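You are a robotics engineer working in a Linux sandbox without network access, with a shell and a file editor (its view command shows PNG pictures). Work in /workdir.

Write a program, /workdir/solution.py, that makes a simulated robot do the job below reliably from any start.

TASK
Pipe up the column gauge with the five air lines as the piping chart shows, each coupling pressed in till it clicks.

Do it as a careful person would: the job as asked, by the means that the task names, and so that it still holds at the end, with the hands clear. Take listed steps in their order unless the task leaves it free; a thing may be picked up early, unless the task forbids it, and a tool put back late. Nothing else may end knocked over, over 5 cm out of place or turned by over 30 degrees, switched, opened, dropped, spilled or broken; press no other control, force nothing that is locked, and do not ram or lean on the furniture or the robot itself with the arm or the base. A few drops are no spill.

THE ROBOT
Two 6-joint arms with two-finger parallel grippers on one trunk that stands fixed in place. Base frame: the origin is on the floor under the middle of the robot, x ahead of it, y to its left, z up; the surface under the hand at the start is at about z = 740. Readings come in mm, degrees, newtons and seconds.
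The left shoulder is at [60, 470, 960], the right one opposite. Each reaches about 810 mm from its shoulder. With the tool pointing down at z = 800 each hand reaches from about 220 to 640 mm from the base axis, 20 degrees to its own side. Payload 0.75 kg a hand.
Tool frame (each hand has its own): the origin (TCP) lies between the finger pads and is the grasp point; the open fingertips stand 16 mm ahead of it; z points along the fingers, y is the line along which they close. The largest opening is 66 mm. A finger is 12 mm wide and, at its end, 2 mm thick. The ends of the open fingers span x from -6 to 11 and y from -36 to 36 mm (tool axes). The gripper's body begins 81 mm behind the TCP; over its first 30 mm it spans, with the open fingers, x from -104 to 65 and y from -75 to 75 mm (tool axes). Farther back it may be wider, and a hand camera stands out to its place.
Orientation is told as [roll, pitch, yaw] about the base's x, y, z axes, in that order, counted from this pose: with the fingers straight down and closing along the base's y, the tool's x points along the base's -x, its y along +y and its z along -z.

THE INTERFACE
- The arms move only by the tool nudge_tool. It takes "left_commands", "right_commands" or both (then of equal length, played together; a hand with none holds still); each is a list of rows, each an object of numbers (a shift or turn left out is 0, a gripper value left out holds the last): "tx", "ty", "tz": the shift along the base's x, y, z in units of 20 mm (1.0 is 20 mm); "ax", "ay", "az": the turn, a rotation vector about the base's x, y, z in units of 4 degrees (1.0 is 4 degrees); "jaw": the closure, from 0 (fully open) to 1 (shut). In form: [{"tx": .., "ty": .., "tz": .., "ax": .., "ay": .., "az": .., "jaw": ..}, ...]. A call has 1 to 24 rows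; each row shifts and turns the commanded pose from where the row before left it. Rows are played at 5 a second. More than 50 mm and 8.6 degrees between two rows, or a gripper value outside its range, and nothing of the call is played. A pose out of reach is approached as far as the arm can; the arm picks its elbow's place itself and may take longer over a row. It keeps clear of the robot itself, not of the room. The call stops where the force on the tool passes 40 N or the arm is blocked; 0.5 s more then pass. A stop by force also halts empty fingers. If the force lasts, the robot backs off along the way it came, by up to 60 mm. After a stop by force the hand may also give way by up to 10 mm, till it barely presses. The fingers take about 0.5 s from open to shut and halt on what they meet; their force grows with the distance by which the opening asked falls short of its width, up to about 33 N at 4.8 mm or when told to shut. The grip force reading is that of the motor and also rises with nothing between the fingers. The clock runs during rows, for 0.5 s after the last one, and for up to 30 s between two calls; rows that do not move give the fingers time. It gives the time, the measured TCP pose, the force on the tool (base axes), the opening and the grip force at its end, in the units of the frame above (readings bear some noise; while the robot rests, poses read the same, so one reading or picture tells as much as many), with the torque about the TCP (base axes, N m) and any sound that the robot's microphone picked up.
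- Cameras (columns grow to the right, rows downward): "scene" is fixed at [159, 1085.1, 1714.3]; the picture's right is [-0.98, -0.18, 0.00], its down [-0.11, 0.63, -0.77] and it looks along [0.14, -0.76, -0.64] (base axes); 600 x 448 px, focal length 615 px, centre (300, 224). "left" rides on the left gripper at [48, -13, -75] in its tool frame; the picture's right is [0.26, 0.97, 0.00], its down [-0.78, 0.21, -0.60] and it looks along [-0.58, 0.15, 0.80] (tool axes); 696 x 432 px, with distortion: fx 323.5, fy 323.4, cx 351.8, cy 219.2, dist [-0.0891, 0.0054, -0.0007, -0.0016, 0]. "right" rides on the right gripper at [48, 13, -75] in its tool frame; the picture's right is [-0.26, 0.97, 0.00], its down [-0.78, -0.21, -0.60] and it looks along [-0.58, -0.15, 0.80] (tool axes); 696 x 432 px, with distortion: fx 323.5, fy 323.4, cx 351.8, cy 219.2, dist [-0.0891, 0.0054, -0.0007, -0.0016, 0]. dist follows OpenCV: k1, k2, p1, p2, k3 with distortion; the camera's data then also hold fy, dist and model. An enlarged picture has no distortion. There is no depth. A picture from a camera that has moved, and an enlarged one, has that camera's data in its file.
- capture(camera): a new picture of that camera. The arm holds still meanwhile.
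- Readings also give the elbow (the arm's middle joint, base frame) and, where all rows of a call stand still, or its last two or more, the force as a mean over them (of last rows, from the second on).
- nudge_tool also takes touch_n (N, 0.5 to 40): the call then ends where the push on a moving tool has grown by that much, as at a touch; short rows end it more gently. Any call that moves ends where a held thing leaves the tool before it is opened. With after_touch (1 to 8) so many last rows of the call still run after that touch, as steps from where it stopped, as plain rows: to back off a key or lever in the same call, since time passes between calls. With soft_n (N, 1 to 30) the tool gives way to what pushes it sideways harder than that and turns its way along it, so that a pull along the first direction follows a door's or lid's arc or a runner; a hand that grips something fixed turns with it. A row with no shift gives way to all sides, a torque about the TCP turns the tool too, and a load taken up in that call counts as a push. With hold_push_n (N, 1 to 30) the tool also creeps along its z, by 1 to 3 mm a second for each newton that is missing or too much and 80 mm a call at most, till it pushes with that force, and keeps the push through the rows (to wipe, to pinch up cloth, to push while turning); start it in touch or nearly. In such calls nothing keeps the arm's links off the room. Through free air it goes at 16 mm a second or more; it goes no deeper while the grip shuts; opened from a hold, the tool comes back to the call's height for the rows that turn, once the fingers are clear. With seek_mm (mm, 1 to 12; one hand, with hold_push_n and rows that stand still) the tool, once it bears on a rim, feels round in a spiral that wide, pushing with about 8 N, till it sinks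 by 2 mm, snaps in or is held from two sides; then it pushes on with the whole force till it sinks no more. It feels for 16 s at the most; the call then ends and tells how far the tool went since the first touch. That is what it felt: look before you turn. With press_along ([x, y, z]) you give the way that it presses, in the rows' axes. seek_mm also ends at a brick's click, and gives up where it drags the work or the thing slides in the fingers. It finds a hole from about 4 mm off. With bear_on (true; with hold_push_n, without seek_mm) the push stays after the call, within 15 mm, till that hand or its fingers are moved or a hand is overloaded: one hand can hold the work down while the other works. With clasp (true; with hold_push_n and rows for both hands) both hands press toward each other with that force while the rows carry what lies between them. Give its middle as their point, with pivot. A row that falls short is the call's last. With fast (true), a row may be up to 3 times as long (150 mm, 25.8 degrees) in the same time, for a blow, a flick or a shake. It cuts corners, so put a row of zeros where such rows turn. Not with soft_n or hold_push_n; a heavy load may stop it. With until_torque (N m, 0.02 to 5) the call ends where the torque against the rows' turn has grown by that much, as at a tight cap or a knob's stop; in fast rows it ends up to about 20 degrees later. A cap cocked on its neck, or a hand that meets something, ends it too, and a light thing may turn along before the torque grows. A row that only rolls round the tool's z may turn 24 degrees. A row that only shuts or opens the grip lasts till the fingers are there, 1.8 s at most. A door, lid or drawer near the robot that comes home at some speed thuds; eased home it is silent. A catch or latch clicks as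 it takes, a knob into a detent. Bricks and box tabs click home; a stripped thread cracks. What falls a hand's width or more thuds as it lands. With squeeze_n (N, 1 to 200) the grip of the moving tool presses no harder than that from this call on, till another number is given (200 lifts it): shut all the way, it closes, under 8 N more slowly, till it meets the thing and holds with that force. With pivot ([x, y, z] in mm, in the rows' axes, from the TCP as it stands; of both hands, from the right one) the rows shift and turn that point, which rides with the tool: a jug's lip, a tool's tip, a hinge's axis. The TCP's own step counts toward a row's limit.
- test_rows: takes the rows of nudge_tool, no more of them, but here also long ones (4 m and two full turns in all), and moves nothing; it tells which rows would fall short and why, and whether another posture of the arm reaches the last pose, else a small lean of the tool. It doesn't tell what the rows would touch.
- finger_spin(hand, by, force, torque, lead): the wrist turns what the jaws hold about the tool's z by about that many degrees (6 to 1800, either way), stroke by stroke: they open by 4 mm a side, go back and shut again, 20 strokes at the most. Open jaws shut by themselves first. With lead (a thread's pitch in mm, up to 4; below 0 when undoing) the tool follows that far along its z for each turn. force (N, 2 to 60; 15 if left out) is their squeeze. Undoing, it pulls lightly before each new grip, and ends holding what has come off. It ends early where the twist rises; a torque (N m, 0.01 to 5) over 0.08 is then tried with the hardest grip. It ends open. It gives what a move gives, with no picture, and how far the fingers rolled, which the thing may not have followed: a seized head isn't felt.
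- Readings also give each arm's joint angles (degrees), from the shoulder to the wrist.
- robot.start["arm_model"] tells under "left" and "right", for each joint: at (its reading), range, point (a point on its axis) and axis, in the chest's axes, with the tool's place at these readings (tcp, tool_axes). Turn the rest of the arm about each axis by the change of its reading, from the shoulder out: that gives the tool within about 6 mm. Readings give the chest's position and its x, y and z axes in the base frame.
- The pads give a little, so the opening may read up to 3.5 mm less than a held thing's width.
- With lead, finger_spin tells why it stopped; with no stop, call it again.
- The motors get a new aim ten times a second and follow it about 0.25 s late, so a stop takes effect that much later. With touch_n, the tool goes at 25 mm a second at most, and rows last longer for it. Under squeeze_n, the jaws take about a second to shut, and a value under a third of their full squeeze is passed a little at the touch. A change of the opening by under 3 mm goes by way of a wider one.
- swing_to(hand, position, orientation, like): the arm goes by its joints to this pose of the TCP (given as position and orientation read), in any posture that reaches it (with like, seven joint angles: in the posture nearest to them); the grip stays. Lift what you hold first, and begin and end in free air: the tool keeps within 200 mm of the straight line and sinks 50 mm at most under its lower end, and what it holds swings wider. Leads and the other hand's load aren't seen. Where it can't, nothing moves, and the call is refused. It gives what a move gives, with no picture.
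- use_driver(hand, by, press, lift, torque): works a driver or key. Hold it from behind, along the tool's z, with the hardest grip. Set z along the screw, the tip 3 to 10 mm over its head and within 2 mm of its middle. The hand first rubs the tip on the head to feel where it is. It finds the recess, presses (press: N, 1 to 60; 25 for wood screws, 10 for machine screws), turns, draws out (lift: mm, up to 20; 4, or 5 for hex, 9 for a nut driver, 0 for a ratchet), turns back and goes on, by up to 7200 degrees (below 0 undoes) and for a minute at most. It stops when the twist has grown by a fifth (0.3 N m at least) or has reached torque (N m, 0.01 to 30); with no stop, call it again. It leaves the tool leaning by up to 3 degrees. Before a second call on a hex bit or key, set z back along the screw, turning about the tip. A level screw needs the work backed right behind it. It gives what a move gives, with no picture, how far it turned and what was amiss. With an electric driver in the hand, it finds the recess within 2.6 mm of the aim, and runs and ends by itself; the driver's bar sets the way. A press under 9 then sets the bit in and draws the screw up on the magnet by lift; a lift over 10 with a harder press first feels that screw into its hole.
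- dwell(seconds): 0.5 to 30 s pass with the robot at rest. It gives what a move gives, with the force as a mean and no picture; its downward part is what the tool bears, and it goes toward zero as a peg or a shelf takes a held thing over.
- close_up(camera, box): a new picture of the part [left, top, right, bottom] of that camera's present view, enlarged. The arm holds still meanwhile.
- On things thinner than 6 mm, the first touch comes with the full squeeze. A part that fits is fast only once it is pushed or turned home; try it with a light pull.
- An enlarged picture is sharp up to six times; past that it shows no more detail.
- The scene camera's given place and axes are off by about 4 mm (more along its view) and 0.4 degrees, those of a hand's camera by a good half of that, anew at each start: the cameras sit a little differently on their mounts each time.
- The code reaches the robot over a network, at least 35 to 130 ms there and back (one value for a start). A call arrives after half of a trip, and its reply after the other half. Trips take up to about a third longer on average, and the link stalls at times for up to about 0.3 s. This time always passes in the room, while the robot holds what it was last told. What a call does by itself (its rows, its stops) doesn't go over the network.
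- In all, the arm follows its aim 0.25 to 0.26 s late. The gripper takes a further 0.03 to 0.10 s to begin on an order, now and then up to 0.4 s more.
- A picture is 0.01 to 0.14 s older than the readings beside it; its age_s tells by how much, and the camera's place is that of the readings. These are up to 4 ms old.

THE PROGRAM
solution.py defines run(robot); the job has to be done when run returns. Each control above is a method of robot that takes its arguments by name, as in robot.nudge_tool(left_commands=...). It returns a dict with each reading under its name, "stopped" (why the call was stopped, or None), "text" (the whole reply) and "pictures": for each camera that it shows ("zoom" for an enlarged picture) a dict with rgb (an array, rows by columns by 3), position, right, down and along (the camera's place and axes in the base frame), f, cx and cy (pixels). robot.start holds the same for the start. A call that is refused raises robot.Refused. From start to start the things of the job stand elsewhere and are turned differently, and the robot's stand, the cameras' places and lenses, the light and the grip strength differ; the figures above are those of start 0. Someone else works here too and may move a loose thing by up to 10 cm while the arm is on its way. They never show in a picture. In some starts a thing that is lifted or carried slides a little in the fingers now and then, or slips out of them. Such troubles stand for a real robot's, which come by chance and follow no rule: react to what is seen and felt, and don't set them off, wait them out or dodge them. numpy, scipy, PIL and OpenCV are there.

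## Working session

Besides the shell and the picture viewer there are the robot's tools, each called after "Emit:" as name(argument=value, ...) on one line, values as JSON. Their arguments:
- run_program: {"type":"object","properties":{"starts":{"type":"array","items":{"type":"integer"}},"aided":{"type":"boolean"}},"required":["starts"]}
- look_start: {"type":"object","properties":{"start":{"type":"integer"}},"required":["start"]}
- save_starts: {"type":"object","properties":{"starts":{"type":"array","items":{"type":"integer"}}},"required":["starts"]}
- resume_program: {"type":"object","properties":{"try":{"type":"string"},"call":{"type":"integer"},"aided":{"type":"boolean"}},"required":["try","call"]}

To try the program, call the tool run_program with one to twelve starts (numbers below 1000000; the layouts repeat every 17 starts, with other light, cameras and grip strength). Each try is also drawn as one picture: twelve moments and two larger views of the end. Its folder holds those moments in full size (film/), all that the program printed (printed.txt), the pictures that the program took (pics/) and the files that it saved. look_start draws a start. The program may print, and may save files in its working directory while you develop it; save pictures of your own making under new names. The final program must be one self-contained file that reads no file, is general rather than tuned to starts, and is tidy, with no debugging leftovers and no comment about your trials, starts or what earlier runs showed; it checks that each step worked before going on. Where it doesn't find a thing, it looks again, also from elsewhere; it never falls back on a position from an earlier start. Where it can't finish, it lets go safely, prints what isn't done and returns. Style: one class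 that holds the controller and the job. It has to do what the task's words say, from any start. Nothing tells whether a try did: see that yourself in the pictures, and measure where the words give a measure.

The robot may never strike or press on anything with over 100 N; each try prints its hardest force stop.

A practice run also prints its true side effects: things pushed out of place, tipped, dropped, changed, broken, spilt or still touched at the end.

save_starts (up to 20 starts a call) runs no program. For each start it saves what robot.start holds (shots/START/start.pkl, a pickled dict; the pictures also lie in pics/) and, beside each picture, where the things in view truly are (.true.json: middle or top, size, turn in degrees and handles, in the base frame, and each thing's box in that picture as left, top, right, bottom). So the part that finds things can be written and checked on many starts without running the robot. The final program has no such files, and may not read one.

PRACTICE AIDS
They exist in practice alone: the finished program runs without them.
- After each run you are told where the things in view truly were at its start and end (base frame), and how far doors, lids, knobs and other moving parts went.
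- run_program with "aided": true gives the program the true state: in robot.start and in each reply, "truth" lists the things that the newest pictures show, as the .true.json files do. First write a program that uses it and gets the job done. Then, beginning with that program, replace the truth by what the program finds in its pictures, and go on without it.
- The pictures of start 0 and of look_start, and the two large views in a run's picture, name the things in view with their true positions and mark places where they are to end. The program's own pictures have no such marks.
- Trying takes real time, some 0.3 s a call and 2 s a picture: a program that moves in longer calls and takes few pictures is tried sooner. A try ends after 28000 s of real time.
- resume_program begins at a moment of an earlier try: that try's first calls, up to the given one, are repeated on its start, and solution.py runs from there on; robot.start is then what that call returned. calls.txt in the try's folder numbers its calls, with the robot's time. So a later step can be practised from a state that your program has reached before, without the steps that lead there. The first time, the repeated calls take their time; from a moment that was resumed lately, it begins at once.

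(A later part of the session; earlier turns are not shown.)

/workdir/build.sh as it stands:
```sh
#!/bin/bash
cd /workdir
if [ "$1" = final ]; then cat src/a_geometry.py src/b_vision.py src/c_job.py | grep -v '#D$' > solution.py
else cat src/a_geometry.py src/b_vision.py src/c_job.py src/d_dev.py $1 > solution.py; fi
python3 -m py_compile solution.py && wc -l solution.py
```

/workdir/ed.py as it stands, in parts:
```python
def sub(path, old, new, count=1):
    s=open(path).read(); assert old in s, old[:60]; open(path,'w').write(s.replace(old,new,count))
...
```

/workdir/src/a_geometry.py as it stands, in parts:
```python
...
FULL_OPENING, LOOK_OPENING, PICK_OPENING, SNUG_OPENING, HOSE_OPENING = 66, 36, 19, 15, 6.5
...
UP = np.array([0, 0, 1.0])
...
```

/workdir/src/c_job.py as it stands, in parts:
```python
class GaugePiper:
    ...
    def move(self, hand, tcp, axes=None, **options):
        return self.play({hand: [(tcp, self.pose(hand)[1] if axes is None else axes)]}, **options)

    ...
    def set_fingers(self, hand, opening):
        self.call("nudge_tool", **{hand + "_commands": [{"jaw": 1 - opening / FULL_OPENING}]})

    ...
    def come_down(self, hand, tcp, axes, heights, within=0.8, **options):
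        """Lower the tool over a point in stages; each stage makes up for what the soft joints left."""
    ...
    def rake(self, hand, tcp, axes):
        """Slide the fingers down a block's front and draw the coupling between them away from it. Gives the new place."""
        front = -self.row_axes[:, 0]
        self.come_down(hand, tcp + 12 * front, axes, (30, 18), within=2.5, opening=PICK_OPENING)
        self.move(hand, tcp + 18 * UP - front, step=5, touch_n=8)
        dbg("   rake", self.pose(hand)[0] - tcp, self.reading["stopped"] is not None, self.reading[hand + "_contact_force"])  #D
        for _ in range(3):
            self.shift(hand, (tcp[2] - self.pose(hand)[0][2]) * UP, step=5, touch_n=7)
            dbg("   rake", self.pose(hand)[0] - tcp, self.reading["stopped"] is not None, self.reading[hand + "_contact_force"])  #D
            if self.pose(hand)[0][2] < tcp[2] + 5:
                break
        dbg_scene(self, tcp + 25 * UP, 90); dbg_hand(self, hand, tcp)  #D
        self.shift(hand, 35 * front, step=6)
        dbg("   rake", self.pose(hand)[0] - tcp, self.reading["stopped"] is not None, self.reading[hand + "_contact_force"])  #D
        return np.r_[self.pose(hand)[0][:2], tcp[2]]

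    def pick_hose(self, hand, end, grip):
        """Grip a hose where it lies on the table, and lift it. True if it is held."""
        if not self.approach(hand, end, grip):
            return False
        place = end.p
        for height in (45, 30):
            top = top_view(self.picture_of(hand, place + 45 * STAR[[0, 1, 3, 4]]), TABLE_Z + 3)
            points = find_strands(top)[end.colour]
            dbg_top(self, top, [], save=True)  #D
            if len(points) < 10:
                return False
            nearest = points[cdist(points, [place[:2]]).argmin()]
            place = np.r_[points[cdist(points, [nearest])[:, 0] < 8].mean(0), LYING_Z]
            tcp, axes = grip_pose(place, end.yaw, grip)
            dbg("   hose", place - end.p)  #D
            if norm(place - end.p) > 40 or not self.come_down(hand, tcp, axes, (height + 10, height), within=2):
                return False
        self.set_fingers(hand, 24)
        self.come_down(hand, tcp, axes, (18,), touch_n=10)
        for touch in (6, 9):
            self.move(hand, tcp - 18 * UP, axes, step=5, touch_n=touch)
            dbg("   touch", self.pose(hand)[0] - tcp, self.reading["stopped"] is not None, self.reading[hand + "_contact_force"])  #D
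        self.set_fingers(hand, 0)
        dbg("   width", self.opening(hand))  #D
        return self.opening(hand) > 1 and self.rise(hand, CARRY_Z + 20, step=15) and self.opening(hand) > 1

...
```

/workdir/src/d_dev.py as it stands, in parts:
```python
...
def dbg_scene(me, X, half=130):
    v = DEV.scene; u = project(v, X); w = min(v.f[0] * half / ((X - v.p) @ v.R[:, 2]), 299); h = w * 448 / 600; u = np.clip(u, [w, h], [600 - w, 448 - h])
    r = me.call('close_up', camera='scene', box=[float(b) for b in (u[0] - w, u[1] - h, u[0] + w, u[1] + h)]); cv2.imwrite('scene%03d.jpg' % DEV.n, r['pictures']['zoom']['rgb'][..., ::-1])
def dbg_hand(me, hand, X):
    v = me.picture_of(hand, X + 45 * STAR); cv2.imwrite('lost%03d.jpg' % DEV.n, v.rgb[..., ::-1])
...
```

```bash
cd /workdir && cat src/a_geometry.py src/d_dev.py; cat x/e9.py; cat ed.py
```

```text
"""Pipe up the column gauge: press the ten couplings of five air lines into the ports that the chart names.

Lengths are in mm and angles in degrees, in the base frame unless said otherwise.
"""
from itertools import permutations, product
from types import SimpleNamespace

import cv2
import numpy as np
from scipy.optimize import least_squares
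from scipy.sparse import csr_matrix
from scipy.sparse.csgraph import dijkstra
from scipy.spatial.distance import cdist
from scipy.spatial.transform import Rotation

# The piping chart, and each line's length between the middles of its couplings.
CHART = {"black": ("BLOW", "A"), "blue": ("B", "AIR"), "yellow": ("1", "RING"),
         "red": ("2", "BORE"), "green": ("3", "WIDTH")}
LINE_LENGTH = {"black": 345, "blue": 363, "yellow": 563, "red": 423, "green": 543}

# The ports are hex nuts in one row; each is given by its distance to the left of port 2.
PORTS = {"BLOW": 417.5, "A": 303, "B": 248.5, "AIR": 120, "1": 60, "2": 0, "3": -60,
         "BORE": -175, "RING": -265, "WIDTH": -355}
LONE_PORTS = {"left": ("BLOW",), "right": ("BORE", "RING", "WIDTH")}      # far from their neighbours

TABLE_Z = 740
NUT_Z = TABLE_Z + 42
CARRY_Z = TABLE_Z + 130
BLOCK_FRONT, TABLE_FRONT = -33, -290     # ahead of the row of ports

# A coupling: brass nose, steel sleeve, coloured collar. Its frame has z toward the nose.
HALF_LENGTH, RADIUS, NOSE_RADIUS, NOSE_LENGTH, SLEEVE_END = 21.5, 7, 3.4, 13, 25
LYING_Z = TABLE_Z + RADIUS
ARCH = 110                               # of a line's length goes into the arch over a seated coupling

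# A coupling is gripped this far behind its middle, with the fingers leaning toward its nose, so that
# the hand's camera sees both the nose and the port while it is pressed in.
GRIP_BACK, GRIP_LEAN = 8, 33
GRIP_TILT = 20                                   # sideways, for a coupling that lies close along a block
NOMINAL_HOLD = np.array([7.0, 0, 15]), Rotation.from_euler("y", 90 - GRIP_LEAN, degrees=True).as_matrix()
FINGER_CORNER = np.array([11.0, 0, 16])          # the lowest point of the fingers while they press
GRIP_PUSH = 13                                   # N; beyond this a coupling may slide in the grip
FULL_OPENING, LOOK_OPENING, PICK_OPENING, SNUG_OPENING, HOSE_OPENING = 66, 36, 19, 15, 6.5

SIDE, OTHER = {"left": 1, "right": -1}, {"left": "right", "right": "left"}
HAND_LENGTH = 199.7                                         # from the wrist to the TCP
JOINT_STIFFNESS = np.array([200, 240, 160, 90, 90, 30])     # N m per radian, from the shoulder out
UP = np.array([0, 0, 1.0])
STAR = np.r_[np.eye(3), -np.eye(3)]


def unit(v):
    return v / np.linalg.norm(v, axis=-1, keepdims=True)


def norm(v):
    return float(np.linalg.norm(v))


def wrap(angle):
    return (angle + 180) % 360 - 180


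def ramp(x, zero, one):
    return np.clip((x - zero) / (one - zero), 0, 1)


def variant(thing, **changes):
    return SimpleNamespace(**{**vars(thing), **changes})


def turn(vector):
    return cv2.Rodrigues(np.radians(np.asarray(vector, float)))[0]


def turn_of(axes):
    return np.degrees(Rotation.from_matrix(axes).as_rotvec())


def level(yaw):
    return np.array([np.cos(np.radians(yaw)), np.sin(np.radians(yaw)), 0])


def bearing(v):
    return float(np.degrees(np.arctan2(v[1], v[0])))


def row_of(shift, swing):
    """A shift and a turn as a row of nudge_tool."""
    return dict(zip(("tx", "ty", "tz", "ax", "ay", "az"), np.r_[shift / 20, swing / 4].tolist()))


def tool_axes(yaw, lean):
    """Tool axes with level fingers: x points toward yaw, and z leans that way from straight down."""
    a, s, c = level(yaw), np.sin(np.radians(lean)), np.cos(np.radians(lean))
    return np.array([c * a + s * UP, [a[1], -a[0], 0], s * a - c * UP]).T


def yaw_and_lean(axes):
    yaw = bearing([-axes[1, 1], axes[0, 1]])
    return yaw, float(np.degrees(np.arctan2(axes[:, 2] @ level(yaw), -axes[2, 2])))


def grip_pose(centre, yaw, grip):
    """The tool's pose when its fingertips touch the table beside a lying coupling; a tilt is away from the blocks."""
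    axes, along = tool_axes(yaw + grip.skew, grip.lean), level(yaw)
    drop = -min(axes[2] @ [x, 0, 16] for x in (-6, 11))
    offset = -GRIP_BACK * along - axes[:, 2] * (drop - RADIUS) / -axes[2, 2]
    tilt = -grip.tilt * along[1]
    return centre + turn(tilt * along) @ offset + 0.14 * abs(tilt) * UP, turn(tilt * along) @ axes


def shoulder(hand):
    return np.array([60, 470 * SIDE[hand], 960.0])


def posture(hand, tcp, axes):
    """The wrist's reach and its three joint angles at a pose, or None if the arm can't take it."""
    wrist = tcp - HAND_LENGTH * axes[:, 2] - shoulder(hand)
    reach, upper, fore = norm(wrist), 306, 300
    corners = tcp + HAND @ axes.T
    if not 190 < reach < 594 or np.any((corners[:, 0] < 182) & (corners[:, 2] < 885)):
        return None
    slope = np.degrees(np.arctan2(np.hypot(wrist[0], wrist[1]), wrist[2]))
    lift = slope - np.degrees(np.arccos((upper**2 + reach**2 - fore**2) / (2 * upper * reach))) - 11.3
    pitch = slope + np.degrees(np.arccos((fore**2 + reach**2 - upper**2) / (2 * fore * reach)))
    m = (turn([0, 0, bearing(wrist)]) @ turn([0, pitch, 0])).T @ axes
    roll, spin = bearing(m[:, 2]), bearing([-m[2, 0], m[2, 1]])
    bend = np.degrees(np.arccos(np.clip(m[2, 2], -1, 1)))
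    if lift > 62 or bend > 118 or max(abs(roll), abs(spin)) > 171:
        return None
    twist = max(abs(spin), abs(wrap(roll + spin)) * (bend < 20))     # a straight wrist turns by its last joint alone
    return SimpleNamespace(reach=reach, roll=roll, bend=bend, spin=spin, twist=twist)


def finger_points(opening, side):
    return np.array([(x, side * (opening / 2 + y), z)
                     for z, back, front, thick in ((16, -6, 11, 2), (-10, -12, 17, 9), (-35, -19, 24, 15), (-60, -25, 32, 20))
                     for x in (back, front) for y in (0, thick)])


def hand_points(opening):
    """Corners of the fingers, the rail and the camera housings, in the tool frame."""
    half = np.array([(22, 75, -81), (-22, 75, -81), (22, 75, -110), (-22, 75, -110), (22, 45, -81), (-22, 45, -81),
                     (-104, 25, -100), (-112, 25, -135), (-62, 25, -118), (66, 24, -82), (56, 24, -68)])
    half = np.r_[half, finger_points(opening, 1)]
    return np.r_[half, half * [1, -1, 1]]


HAND = hand_points(25)


# ---- development only ----
import pickle, time, traceback
np.set_printoptions(precision=1, suppress=True, linewidth=200)
DEV = SimpleNamespace(n=0, pic=0, truth={}, me=None, tops=[], t0=time.time(), states=[])
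def dbg(*a):
    with open('log.txt', 'a') as f: print(*[('%.1f' % x if isinstance(x, float) else x) for x in a], file=f)
def dbg_call(me, name, args, reply):
    DEV.n += 1; DEV.me = me
    if reply.get('truth') is not None and name in ('close_up', 'capture'): DEV.seen = reply['truth']; DEV.all = getattr(DEV, 'all', []) + reply['truth']
    s = reply.get('stopped')
    if s and 'touch_n' not in args and 'seek_mm' not in args: dbg('   STOP call', DEV.n, s[:110])
    if 'out of reach' in reply.get('text', ''): dbg('   REACH call', DEV.n, [l for l in reply['text'].split('\n') if 'out of reach' in l][0][:120])
    if reply.get('heard') and reply['heard'] != 'snap': dbg('   HEARD call', DEV.n, reply['heard'])
def dbg_fit(view, fit):
    pixels, good = fit.pixels, fit.good
    if getattr(view, 'im', None) is None: view.im = view.rgb[..., ::-1].copy()
    for u, g in zip(pixels, good): cv2.circle(view.im, (int(np.clip(u[0], -99, 999) * 16), int(np.clip(u[1], -99, 999) * 16)), 14, (0, 255, 0) if g else (0, 0, 255), -1, cv2.LINE_AA, 4)
    cv2.putText(view.im, str(DEV.n), (5, 22), 0, .7, (255, 0, 255), 2)
    cv2.imwrite('fit%03d.jpg' % DEV.n, view.im)
def dbg_top(me, top, found, save=False):
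    if save: cv2.imwrite('lost%03d.jpg' % DEV.n, top.rgb[::-1, ::-1, ::-1].astype(np.uint8))
    else: DEV.tops.append(top)
def dbg_survey(me, whole, tops):
    im = whole.rgb[::-1, ::-1, ::-1].astype(np.uint8).copy(); lo = whole.corner; px = lambda p: (int(1239 - p[1] + lo[1]), int(289 - p[0] + lo[0])); out = []
    for c, ends in me.loose.items():
        for e in ends:
            cv2.line(im, px(e.p + 24 * level(e.yaw)), px(e.p + 45 * level(e.yaw)), (255, 0, 255), 1); cv2.putText(im, '%s%.1f/%.0f' % (c[:3], e.score, e.clearance), px(e.p + [-22, 30, 0]), 0, .4, (255, 0, 255), 1)
            T = [t['centre'] for t in getattr(DEV, 'all', []) if t['name'] == c + ' coupling']
            out.append('%s(%.0f,%.0f,%.0f s%.2f c%.0f%s)' % (c[:3], *e.p[:2], e.yaw, e.score, e.clearance, ' e%.0f' % min(norm(e.p - t) for t in T) if T else ''))
    DEV.all = []
    for c, course in me.courses.items():
        for p in course[::12]: cv2.circle(im, px(p + [8, 0]), 1, (255, 0, 255), -1)
    cv2.putText(im, str(DEV.n), (5, 22), 0, .7, (255, 0, 255), 2); cv2.imwrite('map%03d.jpg' % DEV.n, im)
    dbg('SURVEY call', DEV.n, 't=%.0f real %.0f' % (me.reading['clock'], time.time() - DEV.t0), *out, *['%s>%s' % (a[:3], b[:3]) for a, b in me.crossings])
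    pickle.dump({k: v for k, v in me.__dict__.items() if k not in ('robot', 'reading')}, open('state%03d.pkl' % DEV.n, 'wb'))
def dbg_steps(me, steps):
    for s in sorted(steps, key=lambda s: s.cost + s.rank)[:1]:
        dbg('STEP', s.hand, s.end.colour, s.end.p[:2], '->', s.port or (s.spot and (s.spot.p[:2], round(s.spot.yaw))), 'cost', float(s.cost), 'rank', s.rank, 'lean', s.grip.lean, 'skew', s.grip.skew, 'tilt', s.grip.tilt, 'tail', round(s.end.tail),
            *(('az', float(wrap(s.plug.yaw - 180)), 'ahead', s.plug.ahead, 'drag', s.drag and s.drag.p[:2]) if s.port else ()))
def dbg_scene(me, X, half=130):
    v = DEV.scene; u = project(v, X); w = min(v.f[0] * half / ((X - v.p) @ v.R[:, 2]), 299); h = w * 448 / 600; u = np.clip(u, [w, h], [600 - w, 448 - h])
    r = me.call('close_up', camera='scene', box=[float(b) for b in (u[0] - w, u[1] - h, u[0] + w, u[1] + h)]); cv2.imwrite('scene%03d.jpg' % DEV.n, r['pictures']['zoom']['rgb'][..., ::-1])
def dbg_hand(me, hand, X):
    v = me.picture_of(hand, X + 45 * STAR); cv2.imwrite('lost%03d.jpg' % DEV.n, v.rgb[..., ::-1])
def run(robot):
    DEV.scene = make_view(robot.start['pictures']['scene'])
    me = GaugePiper(robot)
    try:
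        me.run()
        me.survey()
        dbg('RESULT', len(me.seated), 'misses', len(me.missed_grips), len(me.missed_ports)); print('RESULT', len(me.seated), 'misses', len(me.missed_grips), len(me.missed_ports))
    except Exception: dbg(traceback.format_exc()); print(traceback.format_exc())


DEV.k = 0
def pipe_up(me):
    plugs = {(hand, port): me.plan_plug(hand, port) for hand in SIDE for port in PORTS}
    for hand, pickend, x in (('left', max, -49), ('left', max, -47)):
        me.survey()
        end = pickend(me.loose['yellow'], key=lambda e: e.p[1])
        grip = me.plan_grip(hand, end.p, end.yaw) or me.plan_grip(hand, end.p, end.yaw, 0)
        me.park(OTHER[hand])
        if not grip or not me.pick(hand, end, grip): dbg('no pick'); me.let_go(hand); continue
        names = ('3',) if hand == 'right' else ('A',) if x == -49 else ('AIR',)
        y = min((PORTS[n] for n in names), key=lambda y: abs(y - me.from_row(end.p)[1]))
        spot = me.row_origin + me.row_axes @ [x, y, LYING_Z - NUT_Z]; yaw = 90 * SIDE[hand]
        tcp, axes = grip_pose(spot, yaw, variant(grip, tilt=20))
        me.travel(hand, np.r_[tcp[:2] - [70, 0], CARRY_Z], yaw + grip.skew, grip.lean)
        me.move(hand, tcp + [-25, 0, 50], axes, step=20); me.move(hand, tcp + [-25, 0, 8], axes, step=10); me.move(hand, tcp + [22, 0, 8], axes, step=5, touch_n=6)
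        me.shift(hand, [-1, 0, -14], step=5, touch_n=6); me.set_fingers(hand, 18); me.shift(hand, -60 * axes[:, 2], step=10); me.rise(hand)
        for _ in range(2):
            me.survey()
            end = min(me.ends(), key=lambda e: norm(e.p - spot)); dbg('NEAR', me.from_row(end.p), end.yaw)
            steps = [s for h in SIDE for s in me.moving_steps(h, end, plugs)]
            if not steps: dbg('no steps'); continue
            dbg_steps(me, steps); n = len(me.missed_grips)
            me.carry_out(min(steps, key=lambda s: s.cost + s.rank))
            if n == len(me.missed_grips): break
GaugePiper.pipe_up = pipe_up
def sub(path, old, new, count=1):
    s=open(path).read(); assert old in s, old[:60]; open(path,'w').write(s.replace(old,new,count))
def between(path, a, b, new):
    s=open(path).read(); i=s.index(a); j=s.index(b,i); open(path,'w').write(s[:i]+new+s[j:])
A,B,C,D='src/a_geometry.py','src/b_vision.py','src/c_job.py','src/d_dev.py'
```

```bash
cd /workdir && cat src/b_vision.py
```

```text
# ---------------------------------------------------------------------------------------------- pictures

def make_view(picture):
    u, _, vt = np.linalg.svd(np.array([picture["right"], picture["down"], picture["along"]], float).T)
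    return SimpleNamespace(rgb=picture["rgb"], p=np.array(picture["position"], float), R=u @ vt,
                           f=np.array([picture["f"], picture.get("fy", picture["f"])]),
                           c=np.array([picture["cx"], picture["cy"]]) - 0.5,
                           dist=np.array(picture.get("dist", np.zeros(5)), float))


def project(view, points):
    q = (points - view.p) @ view.R
    depth = np.maximum(q[..., 2], 1.0)
    x, y = q[..., 0] / depth, q[..., 1] / depth
    k1, k2, p1, p2, k3 = view.dist
    r = np.minimum(x * x + y * y, 3.0)
    g = 1 + r * (k1 + r * (k2 + r * k3))
    return np.stack([x * g + 2 * p1 * x * y + p2 * (r + 2 * x * x),
                     y * g + p1 * (r + 2 * y * y) + 2 * p2 * x * y], -1) * view.f + view.c


def rays(view, pixels):
    """Rays of unit depth through pixels of an enlarged picture."""
    q = (np.array(pixels, float).reshape(-1, 2) - view.c) / view.f
    return np.c_[q, np.ones(len(q))] @ view.R.T


def pixels_per_mm(view, point):
    return view.f[0] / ((point - view.p) @ view.R[:, 2])


def inside(view, pixels, margin=1):
    size = np.array(view.rgb.shape[1::-1])
    return np.all((pixels > margin) & (pixels < size - 1 - margin), -1)


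def sample(image, pixels):
    grid = pixels.reshape(-1, pixels.shape[-2], 2).astype(np.float32)
    parts = [cv2.remap(image, grid[i:i + 30000], None, cv2.INTER_LINEAR, borderMode=cv2.BORDER_REPLICATE)
             for i in range(0, len(grid), 30000)]
    return np.concatenate(parts).reshape(pixels.shape[:-1] + image.shape[2:])


def tints(rgb, seen):
    """How well each pixel fits each colour, with the table taken as white."""
    pixels = rgb[seen][::7]
    pale = pixels[np.ptp(pixels, axis=1) < 0.3 * pixels.mean(1) + 5]
    white = np.full(3, 200.0)
    if len(pale) > 20:
        white = np.median(pale[pale.mean(1) >= 0.7 * np.percentile(pale.mean(1), 95)], 0) + 1
    hue, sat, val = cv2.cvtColor((rgb / white).astype(np.float32), cv2.COLOR_RGB2HSV).transpose(2, 0, 1)
    sat = sat * val / (val + 0.04)
    maps = {name: ramp(np.abs(wrap(hue - middle)), width + 8, width - 4) * ramp(sat, 0.18, 0.38)
            for name, middle, width in (("red", 0, 22), ("yellow", 45, 17), ("green", 138, 35), ("blue", 216, 22))}
    maps["brass"] = ramp(np.abs(hue - 43), 27, 17) * ramp(sat, 0.12, 0.32)
    maps["grey"] = ramp(sat, 0.4, 0.2)
    maps["black"] = maps["grey"] * ramp(val, 0.58, 0.4)
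    maps["value"] = val
    return {name: (m * seen).astype(np.float32) for name, m in maps.items()}


def top_view(view, z):
    """The picture laid out on a level plane, 1 mm a pixel, x along the rows; the fingers are left out."""
    height, width = view.rgb.shape[:2]
    corners = rays(view, [(u, v) for u in (0, width) for v in (0, height)])
    corners = corners[:, :2] * (view.p[2] - z) / np.maximum(-corners[:, 2:], 1e-3)
    low, high = view.p[:2] + np.clip([corners.min(0) - 10, corners.max(0) + 10], -550, 550)
    y, x = np.meshgrid(np.arange(low[1], high[1] + 30), np.arange(low[0], high[0] + 30))
    pixels = project(view, np.dstack([x, y, np.full(x.shape, z)]))
    free = np.ones((height, width), np.uint8)
    for finger in view.fingers:
        outline = cv2.convexHull(np.clip(project(view, finger), -20000, 20000).astype(np.int32))
        cv2.fillConvexPoly(free, outline, 0)
    seen = inside(view, pixels) & (sample(free, pixels) > 0)
    seen[[0, -1]] = seen[:, [0, -1]] = False
    scale = view.f[0] * -view.R[2, 2] / (view.p[2] - z)
    rgb = sample(cv2.GaussianBlur(view.rgb, (0, 0), max(0.35 * scale, 0.3)), pixels).astype(np.float32)
    maps = tints(rgb, seen)
    top = SimpleNamespace(corner=low, z=z, eye=view.p, seen=seen, maps=maps, hoses=hose_maps(maps))
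    top.rgb = rgb * seen[..., None]  #D
    return top


def peaks(score, least, apart):
    found = np.argwhere((score > least) & (score >= cv2.dilate(score, np.ones((apart, apart)))))
    return found[np.argsort(-score[tuple(found.T)])]


def find_nuts(top):
    """The middles of brass rings of a nut's size."""
    radius = np.hypot(*np.mgrid[-21:22, -21:22])

    def ring(inner, outer):
        kernel = ((radius >= inner) & (radius <= outer)).astype(np.float32)
        return cv2.filter2D(top.maps["brass"], -1, kernel / kernel.sum())

    score = ring(5.5, 8.2)**2 * (1 - ring(0, 3)) * np.clip(1 - 2 * ring(17, 21), 0, 1)
    score = cv2.GaussianBlur(score, (0, 0), 1)
    nuts = []
    for i, j in peaks(score, 0.3, 25)[:14]:
        w = np.maximum(cv2.getRectSubPix(score, (7, 7), (float(j), float(i))) - 0.6 * score[i, j], 0)
        nuts.append(np.r_[top.corner + [i, j] + np.array([w.sum(1), w.sum(0)]) @ np.arange(-3, 4) / w.sum(), top.z])
    return nuts


def match_row(nuts):
    """Pairs (index of a nut, port) for the placing of the row of ports that explains the most nuts."""
    names, marks = list(PORTS), np.array(list(PORTS.values()))
    spots = np.array([nut[1] + 1j * nut[0] for nut in nuts])
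    best, pairs = 0, []
    for i, j in np.ndindex(len(spots), len(spots)):
        for a, b in zip(*np.triu_indices(len(marks), 1)):
            scale = (spots[i] - spots[j]) / (marks[a] - marks[b])
            if abs(scale - 1) < 0.25:
                miss = np.abs(spots[:, None] - spots[i] - scale * (marks - marks[a]))
                score = np.exp(-(miss.min(0) / 9)**2).sum()
                if score > best:
                    best, pairs = score, [(k, names[m.argmin()]) for k, m in enumerate(miss) if m.min() < 22]
    return pairs


def patch(along, across):
    return np.array([(a, b) for a in along for b in across], float)


# Parts of a lying coupling and of what lies round it: height over its axis, points along and across it.
PARTS = {"collar": (7, patch((-19, -15, -11, -7), (-4.5, -1.5, 1.5, 4.5))),
         "sleeve": (6, patch((-0.5, 2.5, 5.5), (-4, -2, 0, 2, 4))),
         "nose": (3, patch((13, 15, 17, 19), (-1.5, 0, 1.5))),
         "hose": (0, patch((-26, -29, -32), (0,))),
         "round nose": (0, np.r_[patch((11, 14, 17, 20, 23), (-8, 8)), patch((28,), (-6, -3, 0, 3, 6))]),
         "beside collar": (0, patch((-18, -14, -10, -6), (-11.5, 11.5))),
         "beside hose": (0, patch((-29, -33), (-7, 7)))}


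def coupling_score(top, colour, poses):
    """How much each pose (x, y, yaw) looks like a lying coupling of this colour, from 0 to 1."""
    c, s = np.cos(np.radians(poses[:, 2:])), np.sin(np.radians(poses[:, 2:]))
    eye = (top.eye[:2] - poses[0, :2]) / (top.eye[2] - top.z)
    x, y = poses[:, :1] - top.corner[0], poses[:, 1:2] - top.corner[1]

    def at(name, part):
        height, points = PARTS[part]
        a, b = points[:, 0] - height * (eye[0] * c + eye[1] * s), points[:, 1]
        return sample(top.maps[name], np.stack([y + a * s + b * c, x + a * c - b * s], -1))

    def mean(name, part):
        return at(name, part).mean(1)

    sleeve, stray = at("grey", "sleeve").reshape(-1, 3, 5).mean(1), at("brass", "round nose")
    terms = [mean(colour, "collar")**1.5, (sleeve.min(1) + sleeve.mean(1)) / 2,
             0.15 + 0.85 * mean("brass", "nose"), 1 - 0.3 * stray.max(1) - 0.6 * stray.mean(1)]
    if colour == "black":
        dark = mean("value", "collar") + 0.02
        flanks, behind = (at("value", part).reshape(len(poses), -1, 2).mean(1) for part in ("beside collar", "beside hose"))
        terms += [ramp(mean("value", "sleeve") / dark, 1.1, 1.7), ramp(flanks.max(1) / dark, 1.1, 2.2),
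                  0.25 + 0.75 * ramp(behind.mean(1) / (mean("value", "hose") + 0.02), 1.05, 1.7),
                  0.5 + 0.5 * ramp(behind.min(1) / dark, 1.0, 1.5)]
    else:
        terms += [1 - 0.9 * mean(colour, "beside collar"), 0.5 + 0.5 * mean(colour, "hose"),
                  1 - 0.7 * mean(colour, "beside hose")]
    return np.prod(terms, 0)


def find_couplings(top, colour):
    """Lying couplings of one colour, searched for round each blob that may be a collar."""
    blobs = cv2.GaussianBlur(top.maps[colour], (0, 0), 3.5) - 0.8 * cv2.GaussianBlur(top.maps[colour], (0, 0), 10)
    found = []
    for collar in peaks(blobs, 0.25, 9)[:40] + top.corner:
        trials = np.mgrid[-3:4:3, -3:4:3, 0:360:10].reshape(3, -1).T.astype(float)
        for step in (1.5, 0.7, 0):
            yaws = np.radians(trials[:, 2])
            poses = trials + np.c_[collar + 12.5 * np.c_[np.cos(yaws), np.sin(yaws)], 0 * yaws]
            score = coupling_score(top, colour, poses)
            if score.max() < 0.08:
                break
            trials = trials[score.argmax()] + step * np.mgrid[-2:3, -2:3, -6:7:3].reshape(3, -1).T
        if score.max() > 0.22:
            pose = poses[score > 0.95 * score.max()].mean(0)
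            found.append(SimpleNamespace(colour=colour, p=np.r_[pose[:2], top.z], yaw=wrap(pose[2]), score=score.max(), tail=0))
    return found


def hose_maps(maps):
    """How well each pixel fits each line's hose; black has to be a thin dark ridge, which a shadow is not."""
    value = maps["value"]
    ridge = cv2.morphologyEx(value, cv2.MORPH_CLOSE, np.ones((17, 17)))
    hoses = {colour: maps[colour] for colour in CHART}
    hoses["black"] = (maps["grey"] * ramp(value / (ridge + 0.01), 0.5, 0.3) * (value > 0)).astype(np.float32)
    return hoses


def find_strands(top):
    """Points on the hoses and collars, by colour, 2 mm apart; specks are left out."""
    strands = {}
    for colour, fit in top.hoses.items():
        _, labels, stats, _ = cv2.connectedComponentsWithStats((fit > 0.6).astype(np.uint8))
        kept = (fit > 0.6) & (stats[labels, cv2.CC_STAT_AREA] > 60)
        strands[colour] = 2 * np.argwhere(kept[::2, ::2]) + top.corner
    return strands


def join_tops(tops, corner, shape, colours):
    """One map of the hoses from several top views, each shifted till these lines agree with the earlier views."""
    whole = SimpleNamespace(corner=corner, hoses={colour: np.zeros(shape, np.float32) for colour in CHART})
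    remoteness = np.full(shape, np.inf)
    whole.rgb = np.zeros(shape + (3,), np.float32)  #D
    for top in tops:
        def placed(image):
            x, y = top.corner - corner
            return cv2.warpAffine(image.astype(np.float32), np.array([[1, 0, y], [0, 1, x]]), shape[::-1])

        def overlap(old, new):
            return np.maximum(cv2.matchTemplate(np.pad(old.astype(np.float32), 14), placed(new), cv2.TM_CCORR), 0)

        common, old, new = np.zeros((3, 29, 29))
        for colour in colours:
            common += overlap(whole.hoses[colour], top.hoses[colour])
            old += overlap(whole.hoses[colour]**2, top.seen)
            new += overlap(remoteness < np.inf, top.hoses[colour]**2)
        shifts = np.mgrid[-14:15, -14:15].reshape(2, -1).T
        top.shift = shifts[np.argmax((common / (np.sqrt(old * new) + 100)).ravel() - 4e-4 * np.sum(shifts**2, 1))]
        top.corner = top.corner + top.shift
        rows, columns = np.indices(shape)
        distance = np.hypot(rows + corner[0] - top.eye[0] - 100, columns + corner[1] - top.eye[1])
        better = (distance < remoteness) & (cv2.erode(placed(top.seen), np.ones((7, 7))) > 0.9)
        remoteness[better] = distance[better]
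        for colour in CHART:
            whole.hoses[colour][better] = placed(top.hoses[colour])[better]
        whole.rgb[better] = placed(top.rgb)[better]  #D
    return whole


def hose_tips(whole, colour, known):
    """Adds to the known tips of a line, till there are two, the far points of its longest stretch on the table."""
    shown = whole.hoses[colour] > 0.6
    shown[:45] = shown[-15:] = False
    labels = cv2.connectedComponents(cv2.dilate(shown.astype(np.uint8), np.ones((9, 9))))[1] * shown
    sizes = np.bincount(labels[shown], minlength=1)
    points = np.argwhere(labels == sizes.argmax()) + whole.corner
    while len(known) < 2 and sizes.max() > 200:
        known = known + [points[cdist(points, known or [points.mean(0)]).argmax()]]
    return known


def trace_hose(whole, colour, tips):
    """The course of a hose between two points, in pixels of the map: the way that keeps best to its colour."""
    fit = cv2.GaussianBlur(whole.hoses[colour], (0, 0), 0.8)
    cost, index = (1 + 12 * (1 - fit)**2).ravel(), np.arange(fit.size).reshape(fit.shape)
    a = np.tile(index[1:-1, 1:-1].ravel(), 4)
    b = a + np.repeat([1, fit.shape[1], fit.shape[1] - 1, fit.shape[1] + 1], len(a) // 4)
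    lengths = np.repeat([1, 1, 1.41, 1.41], len(a) // 4)
    graph = csr_matrix(((cost[a] + cost[b]) * lengths, (a, b)), (fit.size, fit.size))
    node, goal = (index[tuple(np.clip(tip - whole.corner, 1, np.array(fit.shape) - 2).astype(int))] for tip in tips)
    onward = dijkstra(graph, False, goal, return_predecessors=True)[1]
    nodes = []
    while node >= 0:
        nodes.append(node)
        node = onward[node]
    return np.c_[np.unravel_index(nodes, fit.shape)]


def find_crossings(whole, courses, loose):
    """Pairs (upper, lower) of crossing lines: the course of the lower one shows the upper one's colour."""
    found = []
    for upper, lower in permutations(courses, 2):
        course = courses[lower]
        own, other = (whole.hoses[colour][tuple(course.T)] for colour in (lower, upper))
        cover = (other * (1 - own)) * (cdist(course, courses[upper]).min(1) < 3)
        for end in loose[upper]:
            body = (end.p + np.arange(-18, 10, 3)[:, None] * level(end.yaw))[:, :2] - whole.corner
            cover = np.maximum(cover, 0.5 * (1 - own) * (cdist(course, body).min(1) < 5))
        if np.convolve(cover * (course[:, 0] < len(whole.hoses[lower]) - 18), np.ones(7)).max() > 1:
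            found.append((upper, lower))
    return found


def clearance(strands, colour, centre, yaw):
    """How far to the side of a coupling's axis other lines keep, along the stretch where the fingers grip it."""
    points = np.concatenate([p for c, p in strands.items() if c != colour]) - centre[:2]
    along, across = points @ level(yaw)[:2], np.abs(points @ level(yaw + 90)[:2])
    return np.sort(np.r_[across[np.abs(along + GRIP_BACK + 1) < 12], [30] * 3])[2]


def clutter(strands, colour, centre, reach):
    """How much of other lines lies round a place; a hose across it gives about 1."""
    points = np.concatenate([p for c, p in strands.items() if c != colour]) - centre[:2]
    return np.sum(np.hypot(*points.T) < reach) / (2 * reach)


# ---------------------------------------------------------------------------------------------- edge fits
# An outline is a list of curves (points, outward directions, whether the edge is one of brass).
# A leeway tells how far a fit may shift and turn it, along and about its own axes.

NUT_LEEWAY, COUPLING_LEEWAY, HELD_LEEWAY = (10, 10, 10, 6, 6, 10), (10, 10, 10, 8, 8, 0.01), (1, 1, 1, 2, 2, 0.01)


def arc(radius, z, first, last, count):
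    angles = np.linspace(first, last, count)
    return np.c_[radius * np.cos(angles), radius * np.sin(angles), np.full(count, z)]


def nut_outline(eye):
    """The upper and side edges of a port's nut and the rim of its socket; the origin is the top's middle."""
    corners = np.concatenate([arc(r, z, 0, 5 * np.pi / 3, 6) for r, z in ((9.2, 0), (10.4, -0.65), (10.4, -7.2))])
    toward = unit(eye)
    right = unit(np.cross(UP, toward) + [1e-6, 0, 0])
    flat = (corners - eye) @ np.array([right, np.cross(toward, right)]).T / -((corners - eye) @ toward)[:, None]
    hull = cv2.convexHull((flat * 1000).astype(np.float32), returnPoints=False)[:, 0]
    rim = arc(4.6, 0.26, 0, 2 * np.pi * 39 / 40, 40)
    curves = [(rim, -rim, True)]
    for i, j in zip(hull, np.roll(hull, -1)):
        length = norm(flat[i] - flat[j]) * norm(eye)
        if length >= 2.5 and min(i, j) < 12:
            points = corners[i] + np.linspace(0.7 / length, 1 - 0.7 / length, int(length / 0.8))[:, None] * (corners[j] - corners[i])
            curves.append((points, points + 3.6 * UP, True))
    return curves


def coupling_outline(eye):
    """The flanks of nose, sleeve and collar, and the near halves of the rims between them."""
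    facing, distance = np.arctan2(eye[1], eye[0]), np.hypot(eye[0], eye[1])
    curves = []
    for radius, first, last, brass in ((NOSE_RADIUS, 1.45, NOSE_LENGTH - 3, True), (RADIUS, NOSE_LENGTH + 1, SLEEVE_END - 0.5, False),
                                       (RADIUS, SLEEVE_END + 1, 2 * HALF_LENGTH - 2.2, False)):
        for side in (-1, 1):
            angle = facing + side * np.arccos(radius / max(distance, radius))
            points = arc(radius, 0, angle, angle, 1) + (HALF_LENGTH - np.arange(first, last, 0.6))[:, None] * UP
            curves.append((points, points * [1, 1, 0], brass))
    for radius, back, span, count in ((NOSE_RADIUS - 0.95, 0, 1.1, 9), (RADIUS - 0.5, NOSE_LENGTH, 1.2, 24), (RADIUS, SLEEVE_END, 1.3, 26)):
        points = arc(radius, HALF_LENGTH - back, facing - span, facing + span, count)
        curves.append((points, UP + 0 * points, back == 0))
    return curves


def edge_points(view, outline, p, R):
    """An outline's points, their pixels, their outward normals in the picture, and which are brass."""
    curves = outline((view.p - p) @ R)
    points, outward = (np.concatenate([curve[k] for curve in curves]) for k in (0, 1))
    along = np.concatenate([np.gradient(curve[0], axis=0) for curve in curves])
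    brass = np.concatenate([[curve[2]] * len(curve[0]) for curve in curves])
    pixels = project(view, p + points @ R.T)
    tangent, out = (project(view, p + (points + 0.01 * unit(d)) @ R.T) - pixels for d in (along, outward))
    normals = unit(np.c_[tangent[:, 1], -tangent[:, 0]])
    return points, pixels, normals * np.sign(np.sum(normals * out, 1))[:, None], brass


def log_channels(view, blur):
    logs = np.log(view.rgb.astype(np.float32) + 25)
    return cv2.GaussianBlur(np.dstack([logs, logs[..., 0] - logs[..., 2]]), (0, 0), blur)


def edge_strength(step, brass):
    return np.where(brass, -step[..., 3], np.sqrt(np.mean(step[..., :3]**2, -1)))


def search_outline(view, outline, poses, span):
    """Of these poses, each shifted across the picture by up to span, the one that lies best on edges."""
    scale = pixels_per_mm(view, poses[0][0])
    blur = max(0.3 * scale, 1.0)
    channels = log_channels(view, blur) * np.float32(2.5 * blur)
    gx, gy = cv2.Sobel(channels, -1, 1, 0, scale=1 / 8), cv2.Sobel(channels, -1, 0, 1, scale=1 / 8)
    steps = np.arange(-span * scale, span * scale + 1, 1.5 * blur)
    shifts = np.stack(np.meshgrid(steps, steps), -1).reshape(-1, 2)
    best = (-np.inf,)
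    for p, R in poses:
        _, pixels, normals, brass = (a[::2] for a in edge_points(view, outline, p, R))
        pixels = pixels + shifts[:, None]
        strength = edge_strength(sample(gx, pixels) * normals[:, :1] + sample(gy, pixels) * normals[:, 1:], brass)
        score = (np.tanh(strength / 0.35) * inside(view, pixels)) @ (1 + brass) / (1 + brass).sum()
        if score.max() > best[0]:
            ray = rays(view, project(view, p) + shifts[score.argmax()])[0]
            best = (score.max(), view.p + ray * ((p - view.p) @ view.R[:, 2]), R)
    return best[1:]


def fit_outline(view, outline, start, leeway):
    """Pull an outline onto the picture's edges. Gives its pose and the share of it that lies on edges."""
    p, R = start
    leeway = np.array(leeway, float)
    scale = pixels_per_mm(view, p)
    channels = log_channels(view, 0.9)
    for reach in (1.2, 0.8, 0.5, 0.3, 0.3):
        points, pixels, normals, brass = edge_points(view, outline, p, R)
        width = max(reach * scale, 2.5)
        offsets = np.arange(-np.ceil(width) - 2, np.ceil(width) + 2.1, 0.5)
        sideways = 0.15 * scale * np.c_[-normals[:, 1], normals[:, 0]]
        profile = np.mean([sample(channels, (pixels + k * sideways)[:, None] + offsets[:, None] * normals[:, None])
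                           for k in range(-2, 3)], 0)
        strength, offsets = edge_strength(profile[:, 4:] - profile[:, :-4], brass[:, None]), offsets[2:-2]
        peak = np.pad((strength[:, 1:-1] >= strength[:, :-2]) & (strength[:, 1:-1] > strength[:, 2:]), ((0, 0), (1, 1)))
        merit = peak * np.minimum(strength, 0.25 + 0.2 * strength) * np.exp(-0.5 * (offsets / width)**2)
        k, i = np.arange(len(points)), np.clip(merit.argmax(1), 1, len(offsets) - 2)
        before, top, after = strength[k, i - 1], strength[k, i], strength[k, i + 1]
        goals = pixels + normals * (offsets[i] + 0.25 * peak[k, i] * (before - after) / np.minimum(before - 2 * top + after, -1e-6))[:, None]
        trust = ramp(top, 0.02, 0.12) * peak[k, i] * inside(view, pixels)
        for step in range(5):
            misses = np.array([np.sum((project(view, p + R @ x[:3] + points @ (R @ turn(x[3:])).T) - goals) * normals, 1)
                               for x in np.r_[np.zeros((1, 6)), 0.01 * np.eye(6)]]) / scale
            miss, slopes = misses[0], (misses[1:] - misses[0]) / 0.01
            weight = trust / (1 + (miss / max(reach / (2 + step), 0.07, 0.7 / scale))**2)**2 / max(0.12, 1.2 / scale)**2
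            drift = np.r_[(p - start[0]) @ R, turn_of(start[1].T @ R)]
            x = -np.linalg.solve((slopes * weight) @ slopes.T + np.diag(leeway**-2), slopes @ (weight * miss) + drift / leeway**2)
            p, R = p + R @ x[:3], R @ turn(x[3:])
    good = (np.abs(miss) < max(0.12, 1 / scale)) & (trust > 0.3)
    fit = SimpleNamespace(p=p, R=R, share=good.sum() / max(inside(view, pixels).sum(), 0.6 * len(good)))
    fit.pixels, fit.good = pixels, good  #D
    return fit


def best_fit(view, outline, groups, span, leeway):
    """Search and fit from each group of poses, and keep the fit that lies best on the edges."""
    fits = [fit_outline(view, outline, search_outline(view, outline, poses, span), leeway) for poses in groups]
    fit = max(fits, key=lambda fit: fit.share)
    dbg_fit(view, fit)  #D
    return fit


def fit_coupling(view, groups, span):
    return best_fit(view, coupling_outline, groups, span, COUPLING_LEEWAY)


def fit_lying(view, end, depths, span):
    """Improve a lying coupling's place and yaw, which may be off by these depths. False if it doesn't fit."""
    groups = [[(end.p + depth * unit(end.p - view.p), np.array([level(yaw + 90), UP, level(yaw)]).T)
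               for yaw in end.yaw + np.array([-4, 0, 4])] for depth in depths]
    fit = fit_coupling(view, groups, span)
    dbg("   fit %.2f" % fit.share, fit.p - end.p, wrap(bearing(fit.R[:, 2]) - end.yaw))  #D
    good = fit.share > (0.75 if abs(fit.p[2] - end.p[2]) > max(depths) + 1 else 0.55)
    if good:
        end.p, end.yaw = fit.p, bearing(fit.R[:, 2])
    return good


def fit_nut(view, place, axes, span):
    """Fit a nut near a place; if it fits badly, try also with small patches of glare taken for brass."""
    depths = np.linspace(-span, span, 3 * int(span / 10 + 1)).reshape(3, -1)
    groups = [[(place + depth * unit(place - view.p), axes) for depth in group] for group in depths]
    plain = best_fit(view, nut_outline, groups, span, NUT_LEEWAY)
    if plain.share > 0.7:
        return plain
    glare = view.rgb.min(2) > 215
    _, labels, stats, _ = cv2.connectedComponentsWithStats(glare.astype(np.uint8), connectivity=4)
    glare &= stats[labels, cv2.CC_STAT_AREA] < 200 * pixels_per_mm(view, place)**2
    tinted = variant(view, rgb=np.where(glare[..., None], np.uint8([255, 225, 130]), view.rgb))
    other = best_fit(tinted, nut_outline, groups, span, NUT_LEEWAY)
    return other if other.share > plain.share + 0.15 * (plain.share > 0.55) else plain


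def hose_at_nut(view, nut, tip):
    """How much it looks as if a hose ran over a nut: a long curve with an edge on each side, from 0 to 1."""
    scale = pixels_per_mm(view, nut.p)
    logs = log_channels(view, 0.2 * scale)[..., :3]
    logs = np.dstack([logs, 2 * (logs - logs.mean(2, keepdims=True))])
    gx, gy = (cv2.Sobel(logs, -1, *order, scale=scale / 8) for order in ((1, 0), (0, 1)))
    shown = np.ones(gx.shape[:2], np.float32)          # all but the held coupling
    for start, radius in ((NOSE_RADIUS, NOSE_RADIUS), (NOSE_LENGTH + 5, RADIUS)):
        ends = project(view, tip + np.outer([start, 40], nut.R[:, 2])).astype(int)
        cv2.line(shown, *ends.tolist(), 0, int(2.6 * radius * scale))
    maps = np.dstack([(gx * gx).mean(2), (gx * gy).mean(2), (gy * gy).mean(2), shown])
    along, offsets = np.arange(-22.5, 23, 1.5)[:, None], np.arange(-8.75, 9, 0.25)[:, None, None]
    middle, best = project(view, nut.p + 2 * nut.R[:, 2]), 0
    for angle, bow in product(range(0, 180, 5), np.arange(-4, 5) / 200):
        t, n = level(angle)[:2], level(angle + 90)[:2]
        normals = unit(n - 2 * bow * along * t)
        pixels = middle + scale * (along * t + bow * along**2 * n + offsets * normals)
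        xx, xy, yy, seen = sample(maps, pixels).transpose(2, 0, 1)
        across = xx * normals[:, 0]**2 + 2 * xy * normals.prod(1) + yy * normals[:, 1]**2
        edge = ramp(np.sqrt(np.abs(across)) - 2.5 * np.sqrt(np.abs(xx + yy - across)), 0.02, 0.12)
        edge, seen = cv2.dilate(edge, np.ones((3, 1))), seen * inside(view, pixels)
        for width in (14, 17, 20):
            weight = seen[width:] * seen[:-width]
            both = np.minimum(edge[width:], edge[:-width]) * weight
            halves = [both[:, half].sum(1) / np.maximum(weight[:, half].sum(1), 6) for half in (slice(16), slice(15, None))]
            best = max(best, np.sqrt(halves[0] * halves[1]).max())
    return best
```

```bash
cd /workdir && python3 - <<'E'
from ed import *
sub(C,'''        self.come_down(hand, tcp + 12 * front, axes, (30, 18), within=2.5, opening=PICK_OPENING)
        self.move(hand, tcp + 18 * UP - front, step=5, touch_n=8)''','''        self.come_down(hand, tcp + 14 * front, axes, (30, 18), within=2.5, opening=WIDE_OPENING)
        self.move(hand, tcp + 18 * UP + front, step=5, touch_n=8)''')
sub(C,'''        dbg_scene(self, tcp + 25 * UP, 90); dbg_hand(self, hand, tcp)  #D
''','')
sub(C,'''        self.set_fingers(hand, 24)
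        self.come_down(hand, tcp, axes, (18,), touch_n=10)''','''        self.set_fingers(hand, WIDE_OPENING)
        self.come_down(hand, tcp, axes, (18,), touch_n=10)''')
sub(A,'FULL_OPENING, LOOK_OPENING, PICK_OPENING, SNUG_OPENING, HOSE_OPENING = 66, 36, 19, 15, 6.5','FULL_OPENING, LOOK_OPENING, WIDE_OPENING, PICK_OPENING, SNUG_OPENING, HOSE_OPENING = 66, 36, 24, 19, 15, 6.5')
E
./build.sh; cp -r src src_v4
```

```text
1598 solution.py
```

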